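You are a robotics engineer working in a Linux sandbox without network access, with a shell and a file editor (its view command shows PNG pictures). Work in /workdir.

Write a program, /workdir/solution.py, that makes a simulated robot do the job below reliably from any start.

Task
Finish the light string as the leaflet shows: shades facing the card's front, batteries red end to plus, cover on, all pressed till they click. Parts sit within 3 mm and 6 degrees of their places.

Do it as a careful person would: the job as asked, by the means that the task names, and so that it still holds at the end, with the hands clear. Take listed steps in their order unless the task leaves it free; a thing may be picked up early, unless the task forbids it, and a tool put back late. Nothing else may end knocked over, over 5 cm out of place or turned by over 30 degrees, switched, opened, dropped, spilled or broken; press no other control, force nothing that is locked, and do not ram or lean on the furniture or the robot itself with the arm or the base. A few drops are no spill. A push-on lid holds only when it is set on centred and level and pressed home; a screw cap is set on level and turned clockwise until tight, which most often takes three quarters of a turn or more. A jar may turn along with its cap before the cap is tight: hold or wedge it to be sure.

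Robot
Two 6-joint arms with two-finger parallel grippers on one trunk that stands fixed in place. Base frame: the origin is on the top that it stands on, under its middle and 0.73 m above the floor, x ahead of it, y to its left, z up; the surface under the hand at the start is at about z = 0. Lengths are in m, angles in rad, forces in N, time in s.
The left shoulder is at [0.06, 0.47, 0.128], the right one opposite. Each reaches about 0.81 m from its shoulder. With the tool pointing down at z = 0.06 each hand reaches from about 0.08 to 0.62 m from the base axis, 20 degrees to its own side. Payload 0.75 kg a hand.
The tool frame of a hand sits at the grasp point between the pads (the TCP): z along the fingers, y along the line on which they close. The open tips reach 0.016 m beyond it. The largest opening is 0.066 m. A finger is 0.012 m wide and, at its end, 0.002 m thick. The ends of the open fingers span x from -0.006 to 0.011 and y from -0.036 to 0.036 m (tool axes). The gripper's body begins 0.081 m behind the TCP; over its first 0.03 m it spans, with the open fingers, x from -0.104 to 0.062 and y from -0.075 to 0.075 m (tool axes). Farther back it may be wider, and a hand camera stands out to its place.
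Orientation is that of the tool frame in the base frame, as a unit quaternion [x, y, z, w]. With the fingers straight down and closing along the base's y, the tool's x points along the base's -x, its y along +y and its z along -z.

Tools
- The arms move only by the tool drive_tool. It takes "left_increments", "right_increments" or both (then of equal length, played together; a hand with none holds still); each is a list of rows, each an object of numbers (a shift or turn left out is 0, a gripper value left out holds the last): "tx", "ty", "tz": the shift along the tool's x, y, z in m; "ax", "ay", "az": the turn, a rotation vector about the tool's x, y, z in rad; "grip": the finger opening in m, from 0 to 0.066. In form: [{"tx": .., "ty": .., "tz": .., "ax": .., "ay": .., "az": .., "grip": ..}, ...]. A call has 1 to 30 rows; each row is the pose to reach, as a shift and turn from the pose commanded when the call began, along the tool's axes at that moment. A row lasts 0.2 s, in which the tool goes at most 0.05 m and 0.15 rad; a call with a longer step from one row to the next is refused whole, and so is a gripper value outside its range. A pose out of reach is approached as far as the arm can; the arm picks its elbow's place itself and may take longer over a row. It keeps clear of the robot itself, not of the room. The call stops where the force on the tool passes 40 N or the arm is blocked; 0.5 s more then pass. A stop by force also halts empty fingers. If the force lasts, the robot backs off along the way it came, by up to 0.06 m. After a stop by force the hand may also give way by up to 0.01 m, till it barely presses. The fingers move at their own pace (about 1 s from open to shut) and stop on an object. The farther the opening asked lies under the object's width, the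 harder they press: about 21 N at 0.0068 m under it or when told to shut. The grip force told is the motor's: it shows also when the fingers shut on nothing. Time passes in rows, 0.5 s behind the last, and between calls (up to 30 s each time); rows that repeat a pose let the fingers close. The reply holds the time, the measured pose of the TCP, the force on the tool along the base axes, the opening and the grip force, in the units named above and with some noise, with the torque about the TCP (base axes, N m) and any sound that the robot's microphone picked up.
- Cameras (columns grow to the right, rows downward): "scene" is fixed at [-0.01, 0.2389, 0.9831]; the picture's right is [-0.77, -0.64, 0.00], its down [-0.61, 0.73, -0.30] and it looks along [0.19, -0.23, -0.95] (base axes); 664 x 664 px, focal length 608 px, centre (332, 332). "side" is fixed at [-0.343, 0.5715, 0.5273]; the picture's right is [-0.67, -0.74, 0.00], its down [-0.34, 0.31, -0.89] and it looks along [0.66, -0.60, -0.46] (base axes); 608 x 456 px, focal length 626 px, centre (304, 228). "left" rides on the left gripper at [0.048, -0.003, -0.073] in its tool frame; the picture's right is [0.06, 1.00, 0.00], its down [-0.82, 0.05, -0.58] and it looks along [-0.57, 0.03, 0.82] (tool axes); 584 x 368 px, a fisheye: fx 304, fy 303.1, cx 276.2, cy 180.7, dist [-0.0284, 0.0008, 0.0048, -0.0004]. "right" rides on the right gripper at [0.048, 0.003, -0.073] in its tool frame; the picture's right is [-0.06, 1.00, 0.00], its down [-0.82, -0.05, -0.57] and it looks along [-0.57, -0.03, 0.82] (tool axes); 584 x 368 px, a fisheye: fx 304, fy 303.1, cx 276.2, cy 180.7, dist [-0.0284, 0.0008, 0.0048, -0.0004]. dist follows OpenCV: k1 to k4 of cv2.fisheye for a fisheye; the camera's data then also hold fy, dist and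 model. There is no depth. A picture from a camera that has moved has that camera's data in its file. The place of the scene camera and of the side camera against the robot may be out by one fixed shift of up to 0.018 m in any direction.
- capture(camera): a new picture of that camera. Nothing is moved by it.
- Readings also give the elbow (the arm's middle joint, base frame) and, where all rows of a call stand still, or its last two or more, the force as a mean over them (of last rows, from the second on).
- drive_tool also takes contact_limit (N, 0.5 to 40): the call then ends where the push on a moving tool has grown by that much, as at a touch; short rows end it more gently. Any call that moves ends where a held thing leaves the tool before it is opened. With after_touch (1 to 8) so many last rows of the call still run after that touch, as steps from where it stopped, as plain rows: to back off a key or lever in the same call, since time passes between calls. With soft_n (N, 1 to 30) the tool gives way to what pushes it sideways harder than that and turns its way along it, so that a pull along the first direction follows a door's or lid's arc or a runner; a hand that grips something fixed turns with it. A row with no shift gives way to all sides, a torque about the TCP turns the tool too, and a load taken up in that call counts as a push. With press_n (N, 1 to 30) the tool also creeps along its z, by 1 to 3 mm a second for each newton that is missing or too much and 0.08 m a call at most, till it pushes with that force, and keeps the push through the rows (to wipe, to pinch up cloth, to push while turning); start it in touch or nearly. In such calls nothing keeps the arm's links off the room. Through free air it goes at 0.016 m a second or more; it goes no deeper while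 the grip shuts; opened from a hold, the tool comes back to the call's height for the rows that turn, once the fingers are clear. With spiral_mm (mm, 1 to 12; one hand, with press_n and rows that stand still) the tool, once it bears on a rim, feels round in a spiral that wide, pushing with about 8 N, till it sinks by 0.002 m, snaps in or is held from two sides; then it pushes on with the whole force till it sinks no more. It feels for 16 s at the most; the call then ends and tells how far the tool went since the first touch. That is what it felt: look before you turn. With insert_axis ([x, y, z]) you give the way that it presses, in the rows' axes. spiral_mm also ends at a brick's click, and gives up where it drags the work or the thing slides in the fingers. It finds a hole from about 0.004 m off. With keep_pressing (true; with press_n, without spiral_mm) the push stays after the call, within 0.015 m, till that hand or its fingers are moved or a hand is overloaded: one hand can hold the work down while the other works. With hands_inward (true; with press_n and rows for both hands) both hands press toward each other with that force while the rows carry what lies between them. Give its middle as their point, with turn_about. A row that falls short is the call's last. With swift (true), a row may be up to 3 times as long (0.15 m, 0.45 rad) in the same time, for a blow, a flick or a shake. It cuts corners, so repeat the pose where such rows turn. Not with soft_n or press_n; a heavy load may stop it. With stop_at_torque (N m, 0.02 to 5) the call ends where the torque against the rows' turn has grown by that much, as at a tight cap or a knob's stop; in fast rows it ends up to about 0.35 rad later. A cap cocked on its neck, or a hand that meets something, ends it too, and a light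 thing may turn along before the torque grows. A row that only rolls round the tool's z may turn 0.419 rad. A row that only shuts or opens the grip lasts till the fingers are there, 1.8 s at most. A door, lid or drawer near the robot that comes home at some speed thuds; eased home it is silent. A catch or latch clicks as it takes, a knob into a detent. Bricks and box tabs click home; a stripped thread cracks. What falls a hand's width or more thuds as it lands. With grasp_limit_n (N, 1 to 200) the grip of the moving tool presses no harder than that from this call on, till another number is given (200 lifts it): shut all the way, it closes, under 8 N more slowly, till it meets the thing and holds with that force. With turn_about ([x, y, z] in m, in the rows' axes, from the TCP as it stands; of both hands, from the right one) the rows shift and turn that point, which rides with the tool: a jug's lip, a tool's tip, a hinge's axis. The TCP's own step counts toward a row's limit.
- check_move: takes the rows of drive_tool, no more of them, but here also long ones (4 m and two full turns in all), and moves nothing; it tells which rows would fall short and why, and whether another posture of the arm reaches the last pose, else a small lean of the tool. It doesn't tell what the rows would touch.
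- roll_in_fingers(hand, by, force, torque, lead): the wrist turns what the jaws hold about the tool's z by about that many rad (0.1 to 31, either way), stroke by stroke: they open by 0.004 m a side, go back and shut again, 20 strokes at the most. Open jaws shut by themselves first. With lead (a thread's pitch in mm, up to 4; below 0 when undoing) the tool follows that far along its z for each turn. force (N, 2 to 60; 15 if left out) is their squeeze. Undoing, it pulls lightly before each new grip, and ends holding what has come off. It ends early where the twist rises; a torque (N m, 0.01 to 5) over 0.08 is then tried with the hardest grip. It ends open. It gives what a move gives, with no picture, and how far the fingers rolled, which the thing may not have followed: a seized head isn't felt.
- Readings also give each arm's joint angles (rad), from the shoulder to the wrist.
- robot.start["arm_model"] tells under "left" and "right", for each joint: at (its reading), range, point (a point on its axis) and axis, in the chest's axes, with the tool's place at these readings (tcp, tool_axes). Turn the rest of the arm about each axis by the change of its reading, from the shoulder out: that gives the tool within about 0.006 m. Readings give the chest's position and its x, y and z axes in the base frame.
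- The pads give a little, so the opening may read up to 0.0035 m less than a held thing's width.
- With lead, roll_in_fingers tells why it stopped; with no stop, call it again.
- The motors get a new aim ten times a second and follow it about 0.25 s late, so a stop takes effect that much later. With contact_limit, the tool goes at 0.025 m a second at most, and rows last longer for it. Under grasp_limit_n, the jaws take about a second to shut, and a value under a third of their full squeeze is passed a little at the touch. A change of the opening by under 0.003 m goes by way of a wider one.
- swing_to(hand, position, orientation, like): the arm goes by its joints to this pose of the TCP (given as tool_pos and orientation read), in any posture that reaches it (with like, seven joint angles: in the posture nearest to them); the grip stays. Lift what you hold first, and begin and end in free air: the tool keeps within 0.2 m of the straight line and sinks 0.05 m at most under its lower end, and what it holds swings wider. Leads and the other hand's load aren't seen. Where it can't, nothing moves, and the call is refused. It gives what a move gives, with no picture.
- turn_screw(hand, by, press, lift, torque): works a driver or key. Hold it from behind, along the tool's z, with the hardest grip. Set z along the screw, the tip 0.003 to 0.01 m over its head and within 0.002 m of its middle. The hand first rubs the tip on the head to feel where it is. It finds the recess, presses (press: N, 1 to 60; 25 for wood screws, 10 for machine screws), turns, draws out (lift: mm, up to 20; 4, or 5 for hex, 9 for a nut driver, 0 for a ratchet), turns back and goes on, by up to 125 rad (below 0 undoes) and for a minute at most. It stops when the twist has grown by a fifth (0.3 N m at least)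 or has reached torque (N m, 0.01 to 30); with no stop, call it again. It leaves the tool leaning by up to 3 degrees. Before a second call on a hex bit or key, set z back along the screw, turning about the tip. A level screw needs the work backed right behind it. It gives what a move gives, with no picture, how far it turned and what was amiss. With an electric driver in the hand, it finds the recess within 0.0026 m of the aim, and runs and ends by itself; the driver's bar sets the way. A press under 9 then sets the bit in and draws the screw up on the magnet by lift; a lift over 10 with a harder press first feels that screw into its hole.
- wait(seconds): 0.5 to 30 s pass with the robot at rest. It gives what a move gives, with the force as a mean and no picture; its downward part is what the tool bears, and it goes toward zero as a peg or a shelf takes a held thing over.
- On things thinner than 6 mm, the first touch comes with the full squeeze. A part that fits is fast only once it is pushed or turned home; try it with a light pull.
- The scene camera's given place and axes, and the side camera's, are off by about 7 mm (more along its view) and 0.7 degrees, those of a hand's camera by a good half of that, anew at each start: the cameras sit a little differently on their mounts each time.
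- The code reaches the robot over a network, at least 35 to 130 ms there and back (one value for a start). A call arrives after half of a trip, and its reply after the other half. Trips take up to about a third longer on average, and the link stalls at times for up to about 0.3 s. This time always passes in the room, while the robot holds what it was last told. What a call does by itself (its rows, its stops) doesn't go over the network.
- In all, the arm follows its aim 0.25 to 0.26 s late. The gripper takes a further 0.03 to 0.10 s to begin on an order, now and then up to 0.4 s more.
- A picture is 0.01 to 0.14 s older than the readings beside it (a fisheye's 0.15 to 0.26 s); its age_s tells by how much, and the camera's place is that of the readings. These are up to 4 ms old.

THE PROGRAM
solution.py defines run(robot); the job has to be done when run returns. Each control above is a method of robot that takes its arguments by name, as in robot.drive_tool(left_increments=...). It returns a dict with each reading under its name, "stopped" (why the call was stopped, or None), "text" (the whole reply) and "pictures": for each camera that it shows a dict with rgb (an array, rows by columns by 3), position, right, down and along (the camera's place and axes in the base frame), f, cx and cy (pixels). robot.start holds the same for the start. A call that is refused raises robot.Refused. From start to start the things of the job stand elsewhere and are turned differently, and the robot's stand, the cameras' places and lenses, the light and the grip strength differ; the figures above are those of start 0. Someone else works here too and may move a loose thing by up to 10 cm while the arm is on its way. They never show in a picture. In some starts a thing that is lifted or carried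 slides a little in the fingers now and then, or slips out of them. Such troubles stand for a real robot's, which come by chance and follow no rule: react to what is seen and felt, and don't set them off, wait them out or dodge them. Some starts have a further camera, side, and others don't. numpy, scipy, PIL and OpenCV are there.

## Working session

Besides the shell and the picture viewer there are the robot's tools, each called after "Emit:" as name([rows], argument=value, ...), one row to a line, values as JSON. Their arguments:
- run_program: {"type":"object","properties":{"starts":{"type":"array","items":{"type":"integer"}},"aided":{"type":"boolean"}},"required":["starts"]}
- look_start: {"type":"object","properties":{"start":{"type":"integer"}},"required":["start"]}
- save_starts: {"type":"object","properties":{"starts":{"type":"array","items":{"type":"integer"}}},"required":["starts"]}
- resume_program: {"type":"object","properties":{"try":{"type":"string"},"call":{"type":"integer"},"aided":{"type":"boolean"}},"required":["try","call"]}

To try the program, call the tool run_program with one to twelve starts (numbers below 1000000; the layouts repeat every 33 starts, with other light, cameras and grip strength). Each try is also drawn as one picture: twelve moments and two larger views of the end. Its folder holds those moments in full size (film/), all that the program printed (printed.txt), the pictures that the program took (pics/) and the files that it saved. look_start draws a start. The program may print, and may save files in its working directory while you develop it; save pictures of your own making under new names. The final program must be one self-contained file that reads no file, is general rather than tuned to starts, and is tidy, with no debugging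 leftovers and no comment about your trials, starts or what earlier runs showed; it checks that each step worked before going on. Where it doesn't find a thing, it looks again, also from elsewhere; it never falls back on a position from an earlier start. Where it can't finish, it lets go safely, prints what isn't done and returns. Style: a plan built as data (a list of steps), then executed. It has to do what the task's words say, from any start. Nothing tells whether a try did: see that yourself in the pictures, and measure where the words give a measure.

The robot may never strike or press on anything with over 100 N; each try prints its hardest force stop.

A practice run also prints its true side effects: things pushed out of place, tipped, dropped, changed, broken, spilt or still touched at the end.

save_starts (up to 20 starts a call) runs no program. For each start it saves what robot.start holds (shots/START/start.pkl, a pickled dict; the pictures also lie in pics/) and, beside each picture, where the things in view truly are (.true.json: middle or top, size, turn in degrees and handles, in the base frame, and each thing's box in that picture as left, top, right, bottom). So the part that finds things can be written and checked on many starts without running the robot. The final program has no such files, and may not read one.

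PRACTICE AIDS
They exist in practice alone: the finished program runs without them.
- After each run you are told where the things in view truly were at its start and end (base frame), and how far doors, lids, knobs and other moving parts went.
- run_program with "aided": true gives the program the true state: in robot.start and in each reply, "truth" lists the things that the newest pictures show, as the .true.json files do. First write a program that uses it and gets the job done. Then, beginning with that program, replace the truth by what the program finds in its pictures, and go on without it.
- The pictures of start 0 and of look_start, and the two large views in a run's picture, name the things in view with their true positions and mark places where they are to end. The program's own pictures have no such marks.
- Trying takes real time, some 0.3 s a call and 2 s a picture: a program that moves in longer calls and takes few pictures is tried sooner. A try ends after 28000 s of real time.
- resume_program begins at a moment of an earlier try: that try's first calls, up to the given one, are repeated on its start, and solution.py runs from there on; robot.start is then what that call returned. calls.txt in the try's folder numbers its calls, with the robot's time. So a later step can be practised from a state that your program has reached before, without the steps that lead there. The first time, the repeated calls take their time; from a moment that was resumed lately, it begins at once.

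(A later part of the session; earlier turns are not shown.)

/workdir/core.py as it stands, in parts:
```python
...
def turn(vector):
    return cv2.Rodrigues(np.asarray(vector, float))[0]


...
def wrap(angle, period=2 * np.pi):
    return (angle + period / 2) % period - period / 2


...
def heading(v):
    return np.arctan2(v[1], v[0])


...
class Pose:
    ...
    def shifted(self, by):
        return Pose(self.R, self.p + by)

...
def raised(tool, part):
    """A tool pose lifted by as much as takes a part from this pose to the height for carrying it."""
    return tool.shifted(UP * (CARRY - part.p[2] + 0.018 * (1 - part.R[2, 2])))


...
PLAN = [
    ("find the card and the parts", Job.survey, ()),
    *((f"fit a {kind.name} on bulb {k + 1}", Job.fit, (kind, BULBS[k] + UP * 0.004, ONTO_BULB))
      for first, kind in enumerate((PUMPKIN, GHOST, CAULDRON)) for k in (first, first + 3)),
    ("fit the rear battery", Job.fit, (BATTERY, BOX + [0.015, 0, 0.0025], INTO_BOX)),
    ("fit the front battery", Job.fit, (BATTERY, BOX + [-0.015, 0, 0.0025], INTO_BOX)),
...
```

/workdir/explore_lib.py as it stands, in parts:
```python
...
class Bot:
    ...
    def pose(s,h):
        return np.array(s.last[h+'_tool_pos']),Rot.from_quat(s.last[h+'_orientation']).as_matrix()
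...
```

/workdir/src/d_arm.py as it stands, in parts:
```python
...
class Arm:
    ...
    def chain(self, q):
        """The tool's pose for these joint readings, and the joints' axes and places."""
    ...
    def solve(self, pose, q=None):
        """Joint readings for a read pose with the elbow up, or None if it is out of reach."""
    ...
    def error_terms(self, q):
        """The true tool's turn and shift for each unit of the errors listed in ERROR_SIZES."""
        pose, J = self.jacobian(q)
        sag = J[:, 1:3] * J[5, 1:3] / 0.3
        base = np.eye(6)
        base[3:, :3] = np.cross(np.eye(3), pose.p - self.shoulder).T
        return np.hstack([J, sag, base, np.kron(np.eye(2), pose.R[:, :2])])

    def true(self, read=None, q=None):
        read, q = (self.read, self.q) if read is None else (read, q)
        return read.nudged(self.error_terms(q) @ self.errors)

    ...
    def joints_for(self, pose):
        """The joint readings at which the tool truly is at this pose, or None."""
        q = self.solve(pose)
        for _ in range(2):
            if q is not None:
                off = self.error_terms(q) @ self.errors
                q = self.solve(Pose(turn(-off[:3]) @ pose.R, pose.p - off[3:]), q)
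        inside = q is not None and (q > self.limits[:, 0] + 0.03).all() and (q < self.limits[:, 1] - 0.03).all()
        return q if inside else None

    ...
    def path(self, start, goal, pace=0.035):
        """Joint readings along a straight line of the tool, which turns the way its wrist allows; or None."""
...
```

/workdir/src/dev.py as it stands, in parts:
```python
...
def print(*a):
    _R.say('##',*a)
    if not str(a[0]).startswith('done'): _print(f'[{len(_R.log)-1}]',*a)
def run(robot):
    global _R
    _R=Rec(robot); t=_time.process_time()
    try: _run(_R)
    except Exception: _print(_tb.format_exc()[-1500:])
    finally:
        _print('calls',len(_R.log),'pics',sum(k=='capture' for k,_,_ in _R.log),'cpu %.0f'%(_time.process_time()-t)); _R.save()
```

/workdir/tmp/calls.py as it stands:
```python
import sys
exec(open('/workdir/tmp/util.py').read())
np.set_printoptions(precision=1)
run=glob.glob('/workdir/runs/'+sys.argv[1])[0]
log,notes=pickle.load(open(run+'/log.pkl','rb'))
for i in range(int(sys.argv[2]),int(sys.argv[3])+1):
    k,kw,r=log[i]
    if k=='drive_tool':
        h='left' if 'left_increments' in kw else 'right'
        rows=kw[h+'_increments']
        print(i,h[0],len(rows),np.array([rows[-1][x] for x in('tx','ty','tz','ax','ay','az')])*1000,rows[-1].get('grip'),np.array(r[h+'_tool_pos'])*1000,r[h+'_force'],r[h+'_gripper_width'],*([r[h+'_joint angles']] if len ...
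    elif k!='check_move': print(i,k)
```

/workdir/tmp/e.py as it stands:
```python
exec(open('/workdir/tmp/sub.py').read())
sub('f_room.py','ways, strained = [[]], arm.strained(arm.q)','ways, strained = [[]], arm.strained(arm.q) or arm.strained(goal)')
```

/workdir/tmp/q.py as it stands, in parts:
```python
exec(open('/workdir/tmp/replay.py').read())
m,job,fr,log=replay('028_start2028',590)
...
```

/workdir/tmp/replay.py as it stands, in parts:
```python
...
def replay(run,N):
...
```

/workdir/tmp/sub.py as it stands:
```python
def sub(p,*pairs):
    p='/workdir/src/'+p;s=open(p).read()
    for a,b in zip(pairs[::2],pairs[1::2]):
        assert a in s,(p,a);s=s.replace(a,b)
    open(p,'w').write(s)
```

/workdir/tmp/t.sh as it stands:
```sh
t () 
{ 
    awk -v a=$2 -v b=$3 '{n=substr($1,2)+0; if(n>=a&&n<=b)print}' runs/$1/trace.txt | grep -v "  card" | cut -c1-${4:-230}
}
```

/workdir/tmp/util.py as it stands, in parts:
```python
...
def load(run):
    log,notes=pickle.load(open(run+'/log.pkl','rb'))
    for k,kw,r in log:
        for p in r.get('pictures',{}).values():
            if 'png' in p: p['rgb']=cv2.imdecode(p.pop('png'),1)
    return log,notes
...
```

```bash
cd /workdir; python3 tmp/calls.py 031_start2029 100 140 j | cut -c1-230; cat tmp/cardmove.py | head -30; . tmp/t.sh; t 031_start2029 77 107 200
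```

```text
100 l 4 [ -0.9   7.4  46.1 -36.8  23.9  -2.6] None [299.2 -30.9  72.9] [-0.2, -1.1, 2.1] 0.0361 [1.133, 0.794, 0.0, 0.852, -0.019, 1.494, 1.086]
101 l 3 [-1.6 -0.1 -0.   0.3 -8.   0.6] None [300.  -30.   67.6] [-3.8, 7.1, -0.1] 0.0361 [1.133, 0.806, 0.0, 0.85, -0.024, 1.496, 1.086]
102 l 3 [  0.7  -2.7 -17.5  35.   -6.4   0.6] None [298.8 -32.2  73.2] [3.1, -6.5, -0.5] 0.0361 [1.131, 0.794, 0.0, 0.855, -0.014, 1.489, 1.084]
103 l 3 [-1.8  1.8 -0.  -8.8 -9.1  1.1] None [300.2 -28.9  73.5] [0.0, -1.5, -2.2] 0.0361 [1.131, 0.791, 0.0, 0.859, -0.026, 1.496, 1.084]
104 l 3 [ 0.9 -2.8 -0.  14.3  4.4 -1. ] None [299.6 -32.3  73.7] [1.1, -2.3, -1.0] 0.0361 [1.131, 0.791, 0.0, 0.857, -0.016, 1.482, 1.084]
105 l 3 [-1.   1.9 -0.  -9.7 -5.   0.8] None [300.  -29.9  73.1] [-1.7, 2.1, -2.8] 0.0361 [1.131, 0.791, 0.0, 0.86, -0.021, 1.489, 1.084]
106 l 3 [ 0.4 -2.3 -0.  11.5  2.1 -0.7] None [300.1 -31.3  73.7] [-2.1, 2.9, -1.6] 0.0361 [1.131, 0.791, 0.0, 0.859, -0.019, 1.484, 1.084]
107 capture
108 l 3 [  4.8  -1.6  13.6 -23.3  11.    0.9] None [300.4 -32.4  70.4] [-3.8, 8.3, -1.4] 0.0361 [1.131, 0.799, 0.0, 0.853, -0.019, 1.482, 1.084]
109 l 3 [ 1.3  0.7 -0.  -3.6  6.4 -0.4] None [299.9 -31.4  70.1] [-2.7, 8.8, -0.8] 0.0361 [1.131, 0.801, 0.0, 0.852, -0.019, 1.489, 1.084]
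110 l 3 [ 0.3  0.1 -0.  -0.5  1.5 -0.1] None [300.  -31.7  70.6] [-3.8, 7.9, -1.3] 0.0361 [1.131, 0.803, 0.0, 0.845, -0.019, 1.494, 1.084]
111 l 3 [ 0.6  0.7 -0.  -3.4  2.8 -0.1] None [300.  -31.8  70.6] [-1.0, 4.6, -0.4] 0.0361 [1.131, 0.803, 0.0, 0.845, -0.019, 1.494, 1.084]
112 l 3 [ 0.3  0.3 -0.  -1.7  1.7 -0.1] None [298.4 -31.7  71. ] [-1.7, 3.1, -0.3] 0.0361 [1.131, 0.805, 0.0, 0.841, -0.012, 1.501, 1.084]
113 l 3 [-3.5  1.3  3.  -6.1 -8.7  1.8] None [300.5 -32.   69.7] [-2.5, 4.2, 0.1] 0.0361 [1.131, 0.806, 0.0, 0.841, -0.021, 1.494, 1.084]
114 l 3 [  2.2  -1.1 -15.3  20.7  -3.9  -2.1] None [299.6 -30.5  69.8] [2.6, -3.5, -1.4] 0.0361 [1.131, 0.806, 0.0, 0.841, -0.019, 1.503, 1.084]
115 l 3 [  1.1   1.8  19.3 -26.7  14.    0.1] None [299.5 -31.   65.1] [-2.5, 5.1, -0.6] 0.0361 [1.131, 0.815, 0.0, 0.841, -0.019, 1.499, 1.084]
116 l 3 [ 0.  -0.4  2.   2.   0.1 -0.1] None [299.9 -31.4  62.8] [-1.3, 3.7, 0.7] 0.0361 [1.131, 0.819, 0.0, 0.841, -0.019, 1.496, 1.084]
117 l 3 [ 0.3 -0.2  2.   0.9  1.5 -0.2] None [300.4 -32.4  62.3] [0.8, -1.0, 1.9] 0.0361 [1.131, 0.82, 0.0, 0.841, -0.019, 1.489, 1.084]
118 l 3 [ 0.7  0.5  2.  -2.6  3.4 -0.2] None [300.3 -32.8  60. ] [1.2, -1.7, 1.0] 0.0361 [1.133, 0.82, 0.0, 0.848, -0.019, 1.48, 1.084]
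119 l 3 [ 0.6  0.8 -0.  -3.9  3.2 -0.1] None [298.3 -31.6  58.6] [1.5, -2.7, 0.8] 0.0361 [1.133, 0.82, 0.0, 0.853, -0.012, 1.484, 1.086]
120 l 3 [-0.8  0.  -0.  -0.2 -3.9  0.3] None [298.3 -31.5  58.4] [-0.4, 0.2, 1.8] 0.0361 [1.133, 0.82, 0.0, 0.853, -0.012, 1.484, 1.086]
121 l 3 [-0.8 -0.1  2.   0.2 -3.9  0.3] None [299.3 -31.1  57.9] [0.9, -1.7, 1.4] 0.0361 [1.133, 0.82, 0.0, 0.853, -0.017, 1.482, 1.086]
122 l 3 [-0.1 -0.4  2.   1.7 -0.5 -0. ] None [299.4 -31.5  56.5] [-1.6, 2.2, 1.4] 0.0361 [1.133, 0.824, 0.0, 0.855, -0.019, 1.48, 1.086]
123 l 3 [ 0. -0.  2.  0.  0.  0.] None [299.6 -31.5  54.6] [0.4, -2.7, 1.5] 0.0361 [1.133, 0.824, 0.0, 0.86, -0.019, 1.471, 1.086]
124 l 3 [ 0. -0.  2.  0.  0.  0.] None [299.5 -31.7  52.6] [0.3, 0.8, 1.4] 0.0361 [1.133, 0.827, 0.0, 0.86, -0.019, 1.47, 1.086]
125 l 3 [ 0. -0.  2.  0.  0.  0.] None [299.7 -31.7  50.8] [0.7, -1.9, 1.1] 0.0361 [1.133, 0.827, 0.0, 0.867, -0.019, 1.463, 1.086]
126 l 3 [ 0. -0.  2.  0.  0.  0.] None [299.5 -31.5  49.4] [1.2, -2.4, 1.8] 0.0361 [1.133, 0.827, 0.0, 0.873, -0.019, 1.457, 1.086]
127 l 3 [ 0. -0.  2.  0.  0.  0.] None [299.5 -31.7  47.6] [0.1, -0.6, 1.6] 0.0361 [1.133, 0.827, 0.0, 0.878, -0.019, 1.45, 1.086]
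128 l 3 [ 0. -0.  2.  0.  0.  0.] None [299.6 -31.9  44.1] [0.8, -1.7, 1.9] 0.0361 [1.133, 0.827, 0.0, 0.888, -0.019, 1.436, 1.086]
129 l 3 [ 0. -0.  2.  0.  0.  0.] None [299.6 -31.5  42.9] [0.6, -0.9, 1.7] 0.0361 [1.133, 0.827, 0.0, 0.892, -0.019, 1.431, 1.086]
130 l 3 [ 0. -0.  2.  0.  0.  0.] None [299.6 -31.5  41.4] [0.1, -1.9, 2.5] 0.0361 [1.133, 0.829, 0.0, 0.897, -0.019, 1.426, 1.086]
131 l 3 [ 0. -0.  2.  0.  0.  0.] None [299.5 -31.8  40.4] [0.7, -0.6, 6.3] 0.0361 [1.133, 0.829, 0.0, 0.901, -0.019, 1.422, 1.086]
132 l 3 [ 0.1 -0.3 -1.5 -0.1 -2.  -0.1] None [299.5 -31.8  40.4] [0.4, -0.1, 3.0] 0.0361 [1.133, 0.829, 0.0, 0.901, -0.019, 1.422, 1.086]
133 l 3 [0. 0. 0. 0. 0. 0.] 0.0501 [299.2 -31.1  38.5] [1.2, -3.1, 1.0] 0.0503 [1.133, 0.829, 0.0, 0.906, -0.019, 1.417, 1.086]
134 l 3 [-3.7 -1.6 -7.3 18.3 -8.6  2.1] None [299.2 -30.8  38.9] [-2.4, 4.4, -1.1] 0.0503 [1.133, 0.829, 0.0, 0.904, -0.017, 1.421, 1.086]
136 l 7 [ 13.5  27.  -60.5   4.2  -0.3  -2.1] None [289.7 -13.8 103. ] [5.5, -15.5, 0.2] 0.0518 [1.133, 0.654, 0.0, 1.005, -0.012, 1.447, 1.086]
137 r 3 [-2.4  0.8 -0.3  2.3 -1.5 -0.5] None [ 317.5 -445.8  197. ] [-2.9, -0.5, -2.3] 0.0661 [0.03, -0.325, 0.0, 2.014, 0.084, 1.456, 0.04]
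139 l 9 [ 93.7 222.1 -44.1 -24.3  18.8  -0.7] 0.066 [203.1 219.  143. ] [2.1, -3.4, -0.2] 0.0654 [1.063, -0.176, 0.0, 2.056, -0.016, 1.276, 1.023]
140 capture
import sys
exec(open('/workdir/tmp/util.py').read())
np.set_printoptions(precision=1)
CORN=np.array([[i*.06,j*.19,0] for j in(1,-1) for i in(-1,1)])
for run in sorted(g for a in sys.argv[1:] for g in glob.glob(f'/workdir/runs/{a}*')):
    log,notes=pickle.load(open(run+'/log.pkl','rb'))
    p=dict(log[0][2]['pictures']['scene'])
    fs=sorted(glob.glob(run+'/film/*.png'))
    n=[x for x in notes if x['t']=='card'][0]
    c3=[i for i,(k,_,_) in enumerate(log) if k=='capture'][0]
    p0=dict(log[c3][2]['pictures']['scene']);p0['rgb']=cv2.imdecode(p0.pop('png'),1)
    class R:
        start={'pictures':{'scene':p0}}
        def capture(s,camera):return {'pictures':{'scene':s.p}}
    r=R();r.p=p0;cam=Camera(r,'scene');over,card=Job.fixed_view(None,cam)
    im=cv2.imread(fs[-1])[...,::-1];h,w=p0['rgb'].shape[:2];k=min(400/h,640/w);H,W=round(h*k),round(w*k);im=im[(400-H)//2:(400-H)//2+H,(640-W)//2:(640-W)//2+W]
    r.p=dict(p0,rgb=cv2.resize(im,(w,h),interpolation=cv2.INTER_CUBIC));v=cam.look();v.pose=over.pose
    for k,b in enumerate(BULBS): v.hide(card@upright(b+UP*.004)@KINDS[k%3].cloud)
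    v.hide(card@upright(BOX+UP*.0105)@COVER.cloud)
    pose,count,_=track_card(v,card,[.03]*3+[.03]*3,(4,2,2))
    now=v.pose@pose.inv()@card
    # planar reading: where the corners seem to be on the card's old level
    d=v.on_level(v.pixels(now@CORN),card.p[2])-card@CORN
    print(run[-13:],int(p0['f']),count,(d[:,:2]*1000).ravel(),'max %.1f'%(abs(d).max()*1000))
[77]    fit inspect pumpkin share 0.86 moved [ 0.9 -8.7 -0.1 -1.  -0.   1. ] at [267.4 179.5  17. ]
[77]    face shown 0.85 turn 0.4 yaw 0.2
[77] INSPECT [ 0.   0.   6.7 -1.  -0.   1. ]
[77] ## done: fit a pumpkin on bulb 1
[77] STUDY left cauldron [228.  267.4   0. ] yaw 0.0
[80]    locate True cauldron share 0.77 moved [-0.   0.8  0.8 -0.8] at [228.8 268.2  -0.8] yaw -0.0
[81] PICK cauldron [228.8 268.2  -0.8] yaw -0.0 left [228.8 268.2  -0.8] yaw -0.0 [0. 0. 0. 0.]
[84]    locate True cauldron share 0.89 moved [-0.  -0.7  0.2  0.7] at [228.1 268.4  -0.1] yaw -0.0
[93]   lower False left 1.3 miss [ 0.7  1.1 -1.1] z [25.7 24.8 22.7 22.5] Fz [1.  2.3 2.2 2.1]
[94]   grip 0 -> 0.0362 tool [230.1 267.7  23.2] Fz 3.5
[95] SET_ON left [311.8 -50.7  16. ] yaw -0.2 
[98]    load cauldron n 1 share 0.92 moved [11.4  7.3  0.1 -1.5  0.1  1.8] at [ 1.7  0.1 24.8]
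[107]    load cauldron n 1 share 0.91 moved [ 0.7  0.  -0.2 -0.  -0.   0. ] at [ 1.7  0.1 24.8]
```

```bash
cd /workdir; cat tmp/replay.py; sed -n 285,358p src/g_job.py; cat src/f_room.py
```

```text
# replay(run,N): runs that run's own solution.py on its logged replies up to call N; returns (module dict, job, frames)
exec(open('/workdir/tmp/util.py').read())
import types
class Stop(BaseException): pass
def replay(run,N):
    run=glob.glob(f'/workdir/runs/{run}')[0];log,_=load(run)
    m=types.ModuleType('sol');sys.modules['sol']=m
    exec(open(run+'/solution.py').read().split('# ======== dev harness')[0],m.__dict__)
    m.print=lambda *a:None
    class R:
        Refused=Fake.Refused;start=log[0][2];i=0;free=False
        def __getattr__(s,k):
            def f(**kw):
                if s.free: return {'text':'ok'}
                s.i+=1
                if s.i>N: raise Stop
                assert log[s.i][0]==k,(s.i,k,log[s.i][0]);return log[s.i][2]
            return f
    r=R();src=open(run+'/solution.py').read()
    if 'FORCED' in src:
        drops=[int(l[1:l.index(']')]) for l in open(run+'/trace.txt') if 'FORCED' in l];dr=m.Arm.drive
        def lossy(arm,aims,grip=None,touching=False):
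            if r.i+3 in drops and arm.load and grip is None and not touching:
                dr(arm,aims[:len(log[r.i+1][1][arm.name+'_increments'])-2]);dr(arm,[arm.aim],min(arm.width+.007,m.OPEN),True);dr(arm,[arm.aim],0,True);raise m.Trouble('forced')
            return dr(arm,aims,grip,touching)
        m.Arm.drive=lossy
    for l in src.split('\n'):
        if l.startswith('PLAN[1:7]'): exec(l,m.__dict__)
    try: m.run(r)
    except Stop:
        tb=sys.exc_info()[2];fr={}
        while tb: fr[tb.tb_frame.f_code.co_name]=tb.tb_frame.f_locals;tb=tb.tb_next
    r.free=True
    return m,fr['run']['job'],fr,log

def upgrade(job):
    """The replayed job with the classes of the present core.py."""
    import core;K={k.name:k for k in core.KINDS};seen=set()
    def up(o):
        if type(o).__name__=='Kind': return K[o.name]
        if id(o) in seen: return o
        seen.add(id(o))
        if isinstance(o,list): o[:]=[up(x) for x in o]
        elif isinstance(o,(tuple,set)): return type(o)(up(x) for x in o)
        elif type(o).__module__=='sol' and hasattr(core,type(o).__name__):
            o.__class__=getattr(core,type(o).__name__)
            for k,v in list(o.__dict__.items()):
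                if k not in('robot','reply','model'): o.__dict__[k]=up(v)
        return o
    return up(job)
def savejob(run,N,frame='fetch'):
    m,job,fr,log=replay(run,N);part=fr.get(frame,{}).get('part');job=upgrade(job)
    for a in job.arms: a.robot=None;a.reply=None
    job.robot=None
    class P(pickle.Pickler):
        def persistent_id(s,o): return o.name if type(o).__name__=='Kind' else None
    with open(f'/workdir/tmp/job_{run}_{N}.pkl','wb') as f: P(f).dump((job,part))
def loadjob(run,N):
    class U(pickle.Unpickler):
        def persistent_load(s,n): return {k.name:k for k in KINDS}[n]
    job,part=U(open(f'/workdir/tmp/job_{run}_{N}.pkl','rb')).load()
    class R:
        def check_move(s,**k): return {'text':'ok'}
    job.robot=R()
    for a in job.arms: a.robot=job.robot
    job.make_room=lambda arm:None
    return job,part
                pose, shown = find_face(view, part.kind, part.pose)
                hint = pose.yaw if 0.06 < shown <= 0.4 and hint is None else None
                if shown > 0.4:
                    part.pose, part.turned = pose, True
            if (part.turned or part.tipped) and len(part.views) > fallen:
                break
        return True

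    def give_up(self, part):
        """Looks over the table again for a part that isn't as it was seen; a place that misleads twice is left."""
        doubted, part.score = part.score < 0.6, 0
        self.search(part.kind)
        for other in self.room.loose:
            if other.kind is part.kind and np.linalg.norm((other.pose.p - part.spotted.p)[:2]) < 0.015:
                other.score = 0.5
                if doubted:
                    self.room.loose.remove(other)
                    self.room.mistaken.append(other)
                elif self.room.fallen:
                    self.room.fallen.add(part.kind)
                break

    # taking parts

    def grasps(self, arm, part, for_fitting):
        """Clear grips on a loose part, the best first: its pose as one of its like poses, and how the hand takes it."""
        kind = part.kind
        poses = [part.pose.spun(a) for a in np.arange(0, 6.28, kind.period or np.pi / 12)]
        along = REGRIPS[part.misses % len(REGRIPS)] if kind.rest else 0
        if for_fitting:
            options = product(poses, kind.leeway if part.turned else (), (0,), kind.rolls, (along,))
        elif part.tipped:
            options = product(poses, kind.grips, np.radians(np.arange(-180, 180, 6)), (0,), (0, -0.008, 0.008))
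        else:
            options = product(poses, kind.grips, np.radians([0, 15, -15, 25, -25, 35, -35]), kind.rolls, (along,))
        outward = part.pose.p - arm.foot
        easiest = heading(outward) if np.linalg.norm(outward) < 0.2 else 0.0

        def cost(option):
            pose, yaw, pitch, roll, shift = option
            awry = abs(yaw) if for_fitting else 5 * abs(yaw - kind.squared(yaw))
            swing = abs(wrap(pose.yaw + kind.side + yaw - easiest))
            return 4 * awry + 8 * (abs(pitch) + abs(roll)) + 400 * abs(shift) + 0.3 * swing

        wedged = kind.lookalikes and self.room.from_holder(part.pose) < 0
        for margin, (pose, *turns) in product((0.007, 0.001, -0.008)[:3 if wedged else 2], sorted(options, key=cost)):
            tool, opening = pose @ kind.grasp(*turns), kind.width(turns[0]) + SLACK
            if (tool.tilt > np.pi - LEANING and not (part.tipped and abs(tool.R[2, 1]) > 0.135)
                    and self.room.allows(arm, tool.shifted(UP * 0.003), opening, margin, but=part)
                    and self.room.allows(arm, backed(tool, APPROACH), margin=abs(margin), but=part)
                    and self.room.allows(arm, raised(tool, pose))):
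                yield pose, turns

    def grips(self, arms, part, for_fitting):
        """Those grips of these arms that the robot can get to."""
        for arm in arms:
            for pose, turns in self.grasps(arm, part, for_fitting):
                tool = pose @ part.kind.grasp(*turns)
                if self.can_work(arm, tool, raised(tool, pose)):
                    yield arm, pose, turns

    def pick(self, part, arm, pose, turns):
        """Takes a part up, after a last look at it. Returns False, with the hand raised, if it isn't as expected."""
        kind, (yaw, pitch, _, along) = part.kind, turns
        grasp, opening = kind.grasp(*turns), kind.width(yaw) + SLACK
        above = raised(pose @ grasp, pose)
        self.travel(arm, above, OPEN, then=backed(pose @ grasp, APPROACH))
        part.pose = pose
        there = self.locate(self.sight(arm), part)
        waist = upright(UP * kind.waist)
        off = (part.pose @ waist).minus(pose @ waist)
        moved = np.linalg.norm(off[3:]) > 0.011 or abs(off[2]) > 0.25 or np.linalg.norm(off[:2]) > 0.4
        tool = (pose @ waist).nudged(off * [0, 0, 1, 1, 1, 1]) @ waist.inv() @ grasp
        if not there or moved or not self.can_work(arm, tool, raised(tool, pose)):
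# ---------------------------------------------------------------- the room

LEAN = 0.47  # of the leaflet
SHEET = np.array([[0, 1, 0], [np.sin(LEAN), 0, np.cos(LEAN)]])  # its directions: to the left and up
LEAFLET_INK = [(y, 0.193) for y in (0.15, 0.05, -0.05, -0.15)] + [(0.155, 0.04), (0.055, 0.04), (-0.05, 0.07), (-0.15, 0.068)]
LEAFLET_BLANK = [(y, v) for y in (0.15, 0.05, -0.05, -0.15) for v in (0.16, 0.228, 0.105)] + [(-0.05, 0.035), (-0.15, 0.035)]
TABLE_END = 0.615  # from the card's middle to the right; a wall may stand there
TWINE = 0.037  # the radius of the ball


def match_leaflet(view, card):
    """The middle of the leaflet's lower edge, from where it is printed and where blank, and how well that matches."""
    light = brightness(view.rgb)
    ink = (light < 0.75 * cv2.morphologyEx(light, cv2.MORPH_CLOSE, np.ones((41, 41), np.uint8))).astype(np.float32)
    strokes = [np.array([(y + d, v) for y, v in marks for d in (-0.032, -0.016, 0, 0.016, 0.032)]) @ SHEET
               for marks in (LEAFLET_INK, LEAFLET_BLANK)]
    places = np.mgrid[0.07:0.3:0.004, -0.25:0.25:0.008, 0:1].reshape(3, -1).T + card.p * [1, 1, 0]
    best = (0.0, upright(places[0] * [1, 0, 0]))
    for yaw in np.radians(np.arange(-24, 25, 2)):
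        inked, blank = (view.sample(view.pixels(places[:, None] + s @ turn(UP * yaw).T), ink).mean(1) for s in strokes)
        score = inked - 1.5 * blank
        if score.max() > best[0]:
            best = (score.max(), upright(places[score.argmax()], yaw))
    return best[::-1]


def finger_points(width):
    """Points on the outside of the fingers, in the tool frame."""
    return np.array([[x, side * (width / 2 + y), TIP_Z - back] for back in np.arange(0, 0.061, 0.01) for side in (-1, 1)
                     for x in (-0.0016 - 0.168 * back, 0.0081 + 0.238 * back) for y in (0, 0.0021 + 0.305 * back)])


def body_points():
    """Points on the outside of the gripper's body, in the tool frame."""
    corners = np.array([[-0.104, 0.03], [-0.04, 0.075], [0.025, 0.075], [0.065, 0.03]])
    corners = np.vstack([corners, corners[::-1] * [1, -1]])
    ring = np.vstack([a + s * (b - a) for a, b in zip(corners, np.roll(corners, -1, 0)) for s in (0, 0.25, 0.5, 0.75)])
    return np.vstack([np.c_[ring, np.full(len(ring), z)] for z in (-0.075, -0.115)])


BODY = body_points()


@dataclass(eq=False)
class Part:
    kind: Kind
    pose: Pose
    score: float = 1.0  # how sure it is that this is such a part
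    studied: bool = False  # whether a hand camera has measured its place
    turned: bool = False  # whether it is known which way it is turned
    clicked: bool = False
    misses: int = 0  # how often the fingers shut on something else where it lies
    views: tuple = ()  # the last views of it where it lies

    def __post_init__(self):
        self.spotted = self.pose  # where it first seemed to be

    @property
    def tipped(self):
        return self.pose.tilt > TIPPED and bool(self.kind.profile)

    def lies_at(self, seat):
        off = seat.inv() @ self.pose
        askew = abs(wrap(off.yaw, self.kind.period)) if self.kind.lookalikes else 0
        return np.linalg.norm(off.p[:2]) < 0.003 and off.p[2] < 0.008 and max(off.tilt, askew) < 0.13

    def solid(self):
        x, y, top = self.kind.extent
        if self.tipped:
            middle = self.pose @ (UP * top / 2)
            return upright(middle), (0, 0), np.hypot(x, top / 2), middle[2] + x
        top += self.pose.p[2] + y * np.sin(self.pose.tilt)
        return (self.pose, (0, 0), x, top) if self.kind.profile else (self.pose, (x, y), 0, top)


class Room:
    """What is known of the table: the card, the leaflet, the parts, and how near a hand would come to them."""

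    def __init__(self, card, leaflet):
        self.card, self.leaflet = card, leaflet
        self.loose, self.fitted, self.mistaken = [], [], []
        self.fallen = set()  # the kinds of which a part may lie anywhere, and any way up
        self.holder = (card, (0.077, 0.207), 0, CARD_TOP + 0.002)
        mast = upright([0, 0, 0])
        self.fixtures = [self.holder, (card @ upright(BOX), (0.0265, 0.0285), 0, CARD_TOP + 0.017),
                         (mast, (0, 0), 0.05, 0.07), (mast, (0, 0), 0.025, 1.0)]
        self.fixtures += [(card @ upright(bulb), (0, 0), 0.006, CARD_TOP + 0.027) for bulb in BULBS]

    @staticmethod
    def gaps(points, solid):
        """Distances from an upright solid, given by pose, half sizes, rounding and the height of its top."""
        pose, half, radius, top = solid
        x = abs((points - pose.p) @ turn(UP * pose.yaw))[:, :2] - half
        side, over = np.linalg.norm(x.clip(0), axis=1) + x.max(1).clip(None, 0) - radius, points[:, 2] - top
        return np.where((side > 0) & (over > 0), np.hypot(side, over), np.maximum(side, over))

    def bounds(self, points):
        """Distances from the leaflet and the table's end."""
        x, y, z = (self.leaflet.inv() @ points).T
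        leaflet = np.max([z * np.sin(LEAN) - x * np.cos(LEAN), abs(y) - 0.21, z - 0.265, x - 0.2], 0) - 0.005
        return np.minimum(leaflet, points[:, 1] - self.card.p[1] + TABLE_END)

    def solids(self, arm, but=None):
        base = [(upright(arm.foot), (0, 0), radius, top) for radius, top in ((0.11, 0.02), (0.08, 0.06), (0.055, 0.25))]
        return self.fixtures + base + [part.solid() for part in self.loose + self.fitted if part is not but]

    def clearance(self, arm, q, width, but=None, bounds_only=False):
        """How near the hand, its load and the elbow come to anything at these joint readings."""
        tool = arm.true(arm.chain(q)[0], q)
        body = tool @ BODY
        points = np.vstack([body, tool @ finger_points(width)])
        if arm.load and not bounds_only:
            points = np.vstack([points, tool @ arm.load.pose @ arm.load.kind.cloud[::7]])
        bearing = arm.sense * q[0]
        elbow = arm.foot + 0.4 * UP + (0.3 * np.sin(q[1]) - 0.018) * flat(bearing)
        least = self.bounds(np.vstack([points, elbow + 0.04 * flat(bearing + np.array([-1, 1]) * np.pi / 2)])).min()
        least = min(least, body[:, 2].min())
        if bounds_only:
            return least
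        return min(least, *(self.gaps(points, solid).min() for solid in self.solids(arm, but)))

    def allows(self, arm, tool, width=OPEN, margin=0.008, **options):
        q = arm.joints_for(tool)
        return q is not None and not arm.strained(q) and self.clearance(arm, q, width, **options) > margin

    def without_fitted(self, view, kind):
        """A view in which the fitted parts of a kind are hidden."""
        view = copy(view)
        view.clear = view.clear.copy()
        for part in self.fitted:
            if part.kind is kind:
                view.hide(part.pose @ kind.cloud)
        return view

    def sightings(self, view, kind, middle, half, least):
        """Parts of this kind that a view seems to show in a square of the table; on the card only after a fall."""
        fallen = kind in self.fallen
        spots = spot(view, kind, kind.marks, middle, half)
        if fallen and kind.stray:
            spots += spot(view, kind, kind.stray, middle, half)
        return [Part(kind, pose, score) for score, pose in spots
                if score > least and self.on_table(pose)
                and (fallen or (pose.p[0] > -0.01 and self.from_holder(pose) > -0.005))]

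    def on_table(self, pose):
        return pose.p[0] > -0.08 and pose.p[1] < self.card.p[1] + TABLE_END and self.bounds(pose.p[None])[0] > -0.02

    def find_twine(self, view, middle, half):
        """Adds the ball of twine to what the hands keep clear of, if a view shows it. Returns whether it does."""
        points, colour, seen = view.from_above([*middle[:2], TWINE], half, 0.002)
        tan = binary_fill_holes(binary_opening(is_tan(colour) & seen, np.ones((3, 3))))
        _, labels, stats, _ = cv2.connectedComponentsWithStats(tan.astype(np.uint8))
        areas = stats[:, cv2.CC_STAT_AREA] * 0.002 ** 2
        for label in np.flatnonzero((areas > 0.85 * np.pi * TWINE ** 2) & (areas < 2.2 * np.pi * TWINE ** 2)):
            patch = points[labels == label] * [1, 1, 0]
            short, long = 2 * np.sqrt(np.linalg.eigvalsh(np.cov(patch[:, :2].T)))
            pose = upright(patch.mean(0))
            oval = areas[label] > 0.85 * np.pi * short * long and long < 1.8 * short
            if oval and self.on_table(pose) and self.from_holder(pose) > TWINE:
                self.fixtures.append((pose, (0, 0), TWINE + 0.003, 2 * TWINE + 0.003))
                return True
        return False

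    def from_holder(self, pose):
        """The level distance from the card's holder; below 0 over it."""
        return self.gaps(pose.p[None] * [1, 1, 0], self.holder)[0]

    def floors(self, pose):
        """The heights on which a fallen part may rest there."""
        return (0.0,) if self.from_holder(pose) > 0.035 else (0.0, CARD_TOP, 2 * CARD_TOP)

    def lose(self, kind):
        """Notes that a part of this kind has fallen."""
        self.fallen.add(kind)
        self.mistaken = []

    def count(self, kind):
        return sum(part.kind is kind for part in self.loose + self.fitted)

    def lacks(self, kind):
        """Whether a part of this kind has to be sought: no loose one is known, or a fallen one isn't."""
        return all(part.kind is not kind for part in self.loose) or (kind in self.fallen and self.count(kind) < kind.count)

    def take_stock(self, view, middle, half):
        """Adds the parts that a view shows and that aren't known yet."""
        view.hide(self.leaflet @ (np.mgrid[-0.22:0.23:0.04, 0:0.31:0.03].reshape(2, -1).T @ SHEET))
        seen = [part for kind in KINDS for part in self.sightings(self.without_fitted(view, kind), kind, middle, half, 0.45)]
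        for part in sorted(seen, key=lambda part: -part.score):
            missing = self.count(part.kind) < part.kind.count
            taken = self.loose + [other for other in self.mistaken if other.kind is part.kind]
            if missing and all(np.linalg.norm((other.pose.p - part.pose.p)[:2]) > 0.025 for other in taken):
                self.loose.append(part)

    def routes(self, arm, goal, width):
        """Joint readings along clear ways to the goal: straight, or by way of a free place to turn."""
        need = min(0.012, *(self.clearance(arm, q, width) - 0.002 for q in (arm.q, goal)))
        ways, strained = [[]], arm.strained(arm.q) or arm.strained(goal)
        bearings = arm.sense * np.array([(arm.q[0] + goal[0]) / 2, arm.q[0], goal[0]])
        for bearing, radius in product(bearings, (0.3, 0.24, 0.38)):
            ways.append(hanging(arm.foot + radius * flat(bearing) + 0.14 * UP, bearing))
        for way in ways:
            stops = [arm.q, goal]
            if way:
                hub = arm.joints_for(way)
                if hub is None:
                    continue
                stops[1:1] = [np.r_[hub[:5], q[5]] for q in stops]
            legs = [arm.path(a, b) for a, b in zip(stops, stops[1:])]
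            if all(legs) and all((strained or not arm.strained(q)) and self.clearance(arm, q, width) > need
                                 for leg in legs for q in leg):
                yield [arm.q] + [q for leg in legs for q in leg[1:]]
```

```bash
cd /workdir; cat > tmp/x1.py <<'EOF'
exec(open('/workdir/tmp/replay.py').read())
np.set_printoptions(precision=3,suppress=True)
m,job,fr,log=replay('031_start2029',133)
arm=job.arms[0]
print(arm.limits.T, arm.q)
part=job.room.fitted[-1]
tool=arm.true()
print(tool.p, tool.tilt, part.pose.p)
for h in np.arange(0,0.075,0.005):
    q=arm.joints_for(tool.shifted(m.UP*h))
    print(round(h,3), q, None if q is None else arm.path(arm.q,q,0.02) is not None, arm.solve(arm.read.shifted(m.UP*h),arm.q))
print(m.raised(tool,part.pose).p)
EOF
python3 tmp/x1.py
```

```text
Traceback (most recent call last):
  File "/workdir/tmp/x1.py", line 3, in <module>
    m,job,fr,log=replay('031_start2029',133)
                 ~~~~~~^^^^^^^^^^^^^^^^^^^^^
  File "<string>", line 29, in replay
  File "<string>", line 1869, in run
  File "<string>", line 1857, in attempt
  File "<string>", line 1748, in fit
  File "<string>", line 1647, in fetch
  File "<string>", line 1456, in study
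  File "<string>", line 1312, in look_at
  File "<string>", line 1219, in route
  File "<string>", line 540, in permits
  File "<string>", line 17, in f
AssertionError: (80, 'check_move', 'capture')
```

```bash
cd /workdir; python3 - <<'EOF'
s=open('tmp/replay.py').read()
s=s.replace("    try: m.run(r)\n","    if '_displace' in src: m.PLAN[:]=[m.PLAN[i] for i in (0,1,6,-1)]\n    try: m.run(r)\n")
open('tmp/replay.py','w').write(s)
EOF
python3 tmp/x1.py
```

```text
[[-3.054 -1.815  0.035 -3.054 -1.833 -3.054]
 [ 3.054  1.222  3.107  3.054  2.199  3.054]] [ 1.132  0.829  0.905 -0.018  1.419  1.084]
[ 0.313 -0.051  0.039] 3.118269675992099 [ 0.311 -0.051  0.016]
0.0 [ 1.132  0.829  0.905 -0.018  1.419  1.084] True [ 1.132  0.829  0.905 -0.018  1.419  1.084]
0.005 [ 1.132  0.825  0.896 -0.018  1.433  1.084] True [ 1.132  0.825  0.896 -0.018  1.433  1.084]
0.01 [ 1.132  0.821  0.885 -0.018  1.446  1.084] True [ 1.132  0.821  0.886 -0.018  1.446  1.084]
0.015 [ 1.132  0.818  0.875 -0.018  1.46   1.084] True [ 1.132  0.818  0.875 -0.018  1.46   1.083]
0.02 [ 1.132  0.815  0.864 -0.018  1.474  1.084] True [ 1.132  0.815  0.864 -0.018  1.474  1.083]
0.025 [ 1.132  0.812  0.852 -0.018  1.489  1.084] True [ 1.132  0.812  0.852 -0.018  1.489  1.083]
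0.03 [ 1.132  0.81   0.839 -0.018  1.504  1.084] True [ 1.132  0.81   0.84  -0.018  1.503  1.083]
0.035 [ 1.132  0.808  0.826 -0.018  1.519  1.084] True [ 1.132  0.808  0.827 -0.018  1.518  1.082]
0.04 [ 1.132  0.807  0.812 -0.018  1.534  1.084] True [ 1.132  0.806  0.813 -0.018  1.534  1.082]
0.045 [ 1.132  0.806  0.797 -0.018  1.55   1.084] True [ 1.132  0.805  0.798 -0.018  1.549  1.082]
0.05 [ 1.132  0.805  0.782 -0.018  1.566  1.084] True [ 1.132  0.804  0.783 -0.018  1.566  1.082]
0.055 None None [ 1.132  0.804  0.767 -0.018  1.582  1.081]
0.06 None None [ 1.132  0.804  0.75  -0.018  1.599  1.081]
0.065 None None [ 1.132  0.805  0.731 -0.018  1.616  1.081]
0.07 None None [ 1.132  0.807  0.712 -0.018  1.634  1.08 ]
[ 0.313 -0.051  0.097]
```

```bash
cd /workdir; grep -n "solve(" src/*.py | grep -v linalg; cat tmp/sub.py; cat > tmp/x2.py <<'EOF'
exec(open('/workdir/tmp/replay.py').read())
import time
np.set_printoptions(precision=3,suppress=True)
m,job,fr,log=replay('031_start2029',133)
arm=job.arms[0]
# reach against the elbow
for e in np.arange(0.05,1.0,0.1):
    q=arm.q.copy();q[2]=e
    w=arm.chain(q)[2][3]
    print(round(e,2), np.linalg.norm(w-arm.shoulder).round(4))
def jf2(self,pose):
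    bearing = m.heading(pose.p - self.foot)
    q = np.array([self.sense * bearing, 0.0, 1.6, 0.0, 1.5, self.sense * m.wrap(bearing - pose.yaw)])
    for _ in range(3):
        if q is not None:
            off = self.error_terms(q) @ self.errors
            q = self.solve(m.Pose(m.turn(-off[:3]) @ pose.R, pose.p - off[3:]), q)
    inside = q is not None and (q > self.limits[:, 0] + 0.03).all() and (q < self.limits[:, 1] - 0.03).all()
    return q if inside else None
rng=np.random.default_rng(0)
for arm in job.arms:
  res=[];t=[0,0];dev=[]
  for i in range(600):
    q=np.array([rng.uniform(-1.5,1.5),0,rng.uniform(.5,1.0),0,0,rng.uniform(-2,2)])
    q[1]=rng.uniform(.5,1.0);q[4]=np.pi+.011-q[1]-q[2]+rng.uniform(-.2,.2);q[3]=rng.uniform(-.1,.1)
    if q[4]>2.15: continue
    p=arm.true(arm.chain(q)[0],q)
    t0=time.process_time();a=arm.joints_for(p);t1=time.process_time();b=jf2(arm,p);t[0]+=t1-t0;t[1]+=time.process_time()-t1
    res.append((q[2],a is not None and abs(a-q).max()<.02,b is not None and abs(b-q).max()<.02))
    if res[-1][2]: dev.append(np.linalg.norm(arm.true(arm.chain(b)[0],b).p-p.p))
  res=np.array(res)
  print(arm.name,arm.errors[11:14],t,max(dev))
  for lo in np.arange(.5,1,.05):
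    s=res[(res[:,0]>lo)&(res[:,0]<lo+.05)];print('  %.2f'%lo,len(s),s[:,1:].mean(0))
EOF
python3 tmp/x2.py
```

```text
src/d_arm.py:67:    def solve(self, pose, q=None):
src/d_arm.py:85:        exact = self.solve(self.read, rough)
src/d_arm.py:118:        q = self.solve(pose)
src/d_arm.py:122:                q = self.solve(Pose(turn(-off[:3]) @ pose.R, pose.p - off[3:]), q)
src/d_arm.py:173:        q = self.solve(view.read, self.q)
src/d_arm.py:232:            q = self.solve(Pose(turn(UP * swing * s) @ turn(tilt * s) @ a.R, a.p + s * (b.p - a.p)), path[-1])
def sub(p,*pairs):
    p='/workdir/src/'+p;s=open(p).read()
    for a,b in zip(pairs[::2],pairs[1::2]):
        assert a in s,(p,a);s=s.replace(a,b)
    open(p,'w').write(s)
0.05 0.5046
0.15 0.5057
0.25 0.5057
0.35 0.5044
0.45 0.502
0.55 0.4983
0.65 0.4935
0.75 0.4874
0.85 0.4803
0.95 0.472
left [ 0.014 -0.019  0.001] [2.7799036180000023, 2.119725072000021] 2.647176760343385e-06
  0.50 51 [0.451 1.   ]
  0.55 58 [0.466 1.   ]
  0.60 52 [0.5 1. ]
  0.65 64 [0.516 1.   ]
  0.70 74 [0.649 1.   ]
  0.75 61 [0.984 1.   ]
  0.80 43 [1. 1.]
  0.85 71 [1. 1.]
  0.90 64 [1. 1.]
  0.95 55 [1. 1.]
right [ 0.013 -0.016  0.001] [2.733536559999969, 2.1382898630000344] 4.5596932131519395e-06
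  0.50 68 [0.441 1.   ]
  0.55 62 [0.565 1.   ]
  0.60 57 [0.526 1.   ]
  0.65 59 [0.678 1.   ]
  0.70 44 [0.977 1.   ]
  0.75 52 [1. 1.]
  0.80 65 [1. 1.]
  0.85 52 [1. 1.]
  0.90 76 [1. 1.]
  0.95 59 [1. 1.]
```

```bash
cd /workdir; python3 - <<'EOF'
exec(open('/workdir/tmp/sub.py').read())
sub('d_arm.py','''    def solve(self, pose, q=None):
        """Joint readings for a read pose with the elbow up, or None if it is out of reach."""
        if q is None:
            bearing = heading(pose.p - self.shoulder)
            q = np.array([self.sense * bearing, 0.0, 1.6, 0.0, 1.5, self.sense * wrap(bearing - pose.yaw)])
''','''    def solve(self, pose, q):
        """Joint readings near q for a read pose, or None if it is out of reach."""
''','''        """The joint readings at which the tool truly is at this pose, or None."""
        q = self.solve(pose)
        for _ in range(2):
''','''        """The joint readings, with the elbow up, at which the tool truly is at this pose; or None."""
        bearing = heading(pose.p - self.foot)
        q = np.array([self.sense * bearing, 0.0, 1.6, 0.0, 1.5, self.sense * wrap(bearing - pose.yaw)])
        for _ in range(3):
''')
EOF
cat > tmp/x3.py <<'EOF'
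import glob,pickle,re,numpy as np
rows=[]
for run in sorted(glob.glob('/workdir/runs/02[5789]_*')):
    try: log,_=pickle.load(open(run+'/log.pkl','rb'))
    except Exception: continue
    arm=None;n=0
    for l in open(run+'/trace.txt'):
        c=int(l[1:l.index(']')])
        if 'SET_ON' in l: arm=l.split()[2];z=float(re.findall(r'\[\s*[-\d.]+\s+[-\d.]+\s+([-\d.]+)\s*\]',l)[0]);n=0
        elif any(k in l for k in('PICK','PRESS','ADJUST','SET_DOWN')): arm=None
        elif 'lower' in l and arm:
            if n==0 and 15<z<17:
                left=float(l.split('left')[1].split()[0])
                rows.append((log[c][2][arm+'_joint angles'][3],'True' in l or left<10.5))
            n+=1
r=np.array(rows)
for lo,hi in((0,.7),(.7,.8),(.8,.9),(.9,1),(1,1.2),(1.2,1.5),(1.5,3)):
    s=r[(r[:,0]>lo)&(r[:,0]<=hi)];print(lo,hi,len(s),s[:,1].mean() if len(s) else '')
EOF
python3 tmp/x3.py
```

```text
0 0.7 2 0.5
0.7 0.8 1 0.0
0.8 0.9 8 0.875
0.9 1 9 1.0
1 1.2 40 0.975
1.2 1.5 55 0.9636363636363636
1.5 3 171 0.9415204678362573
```

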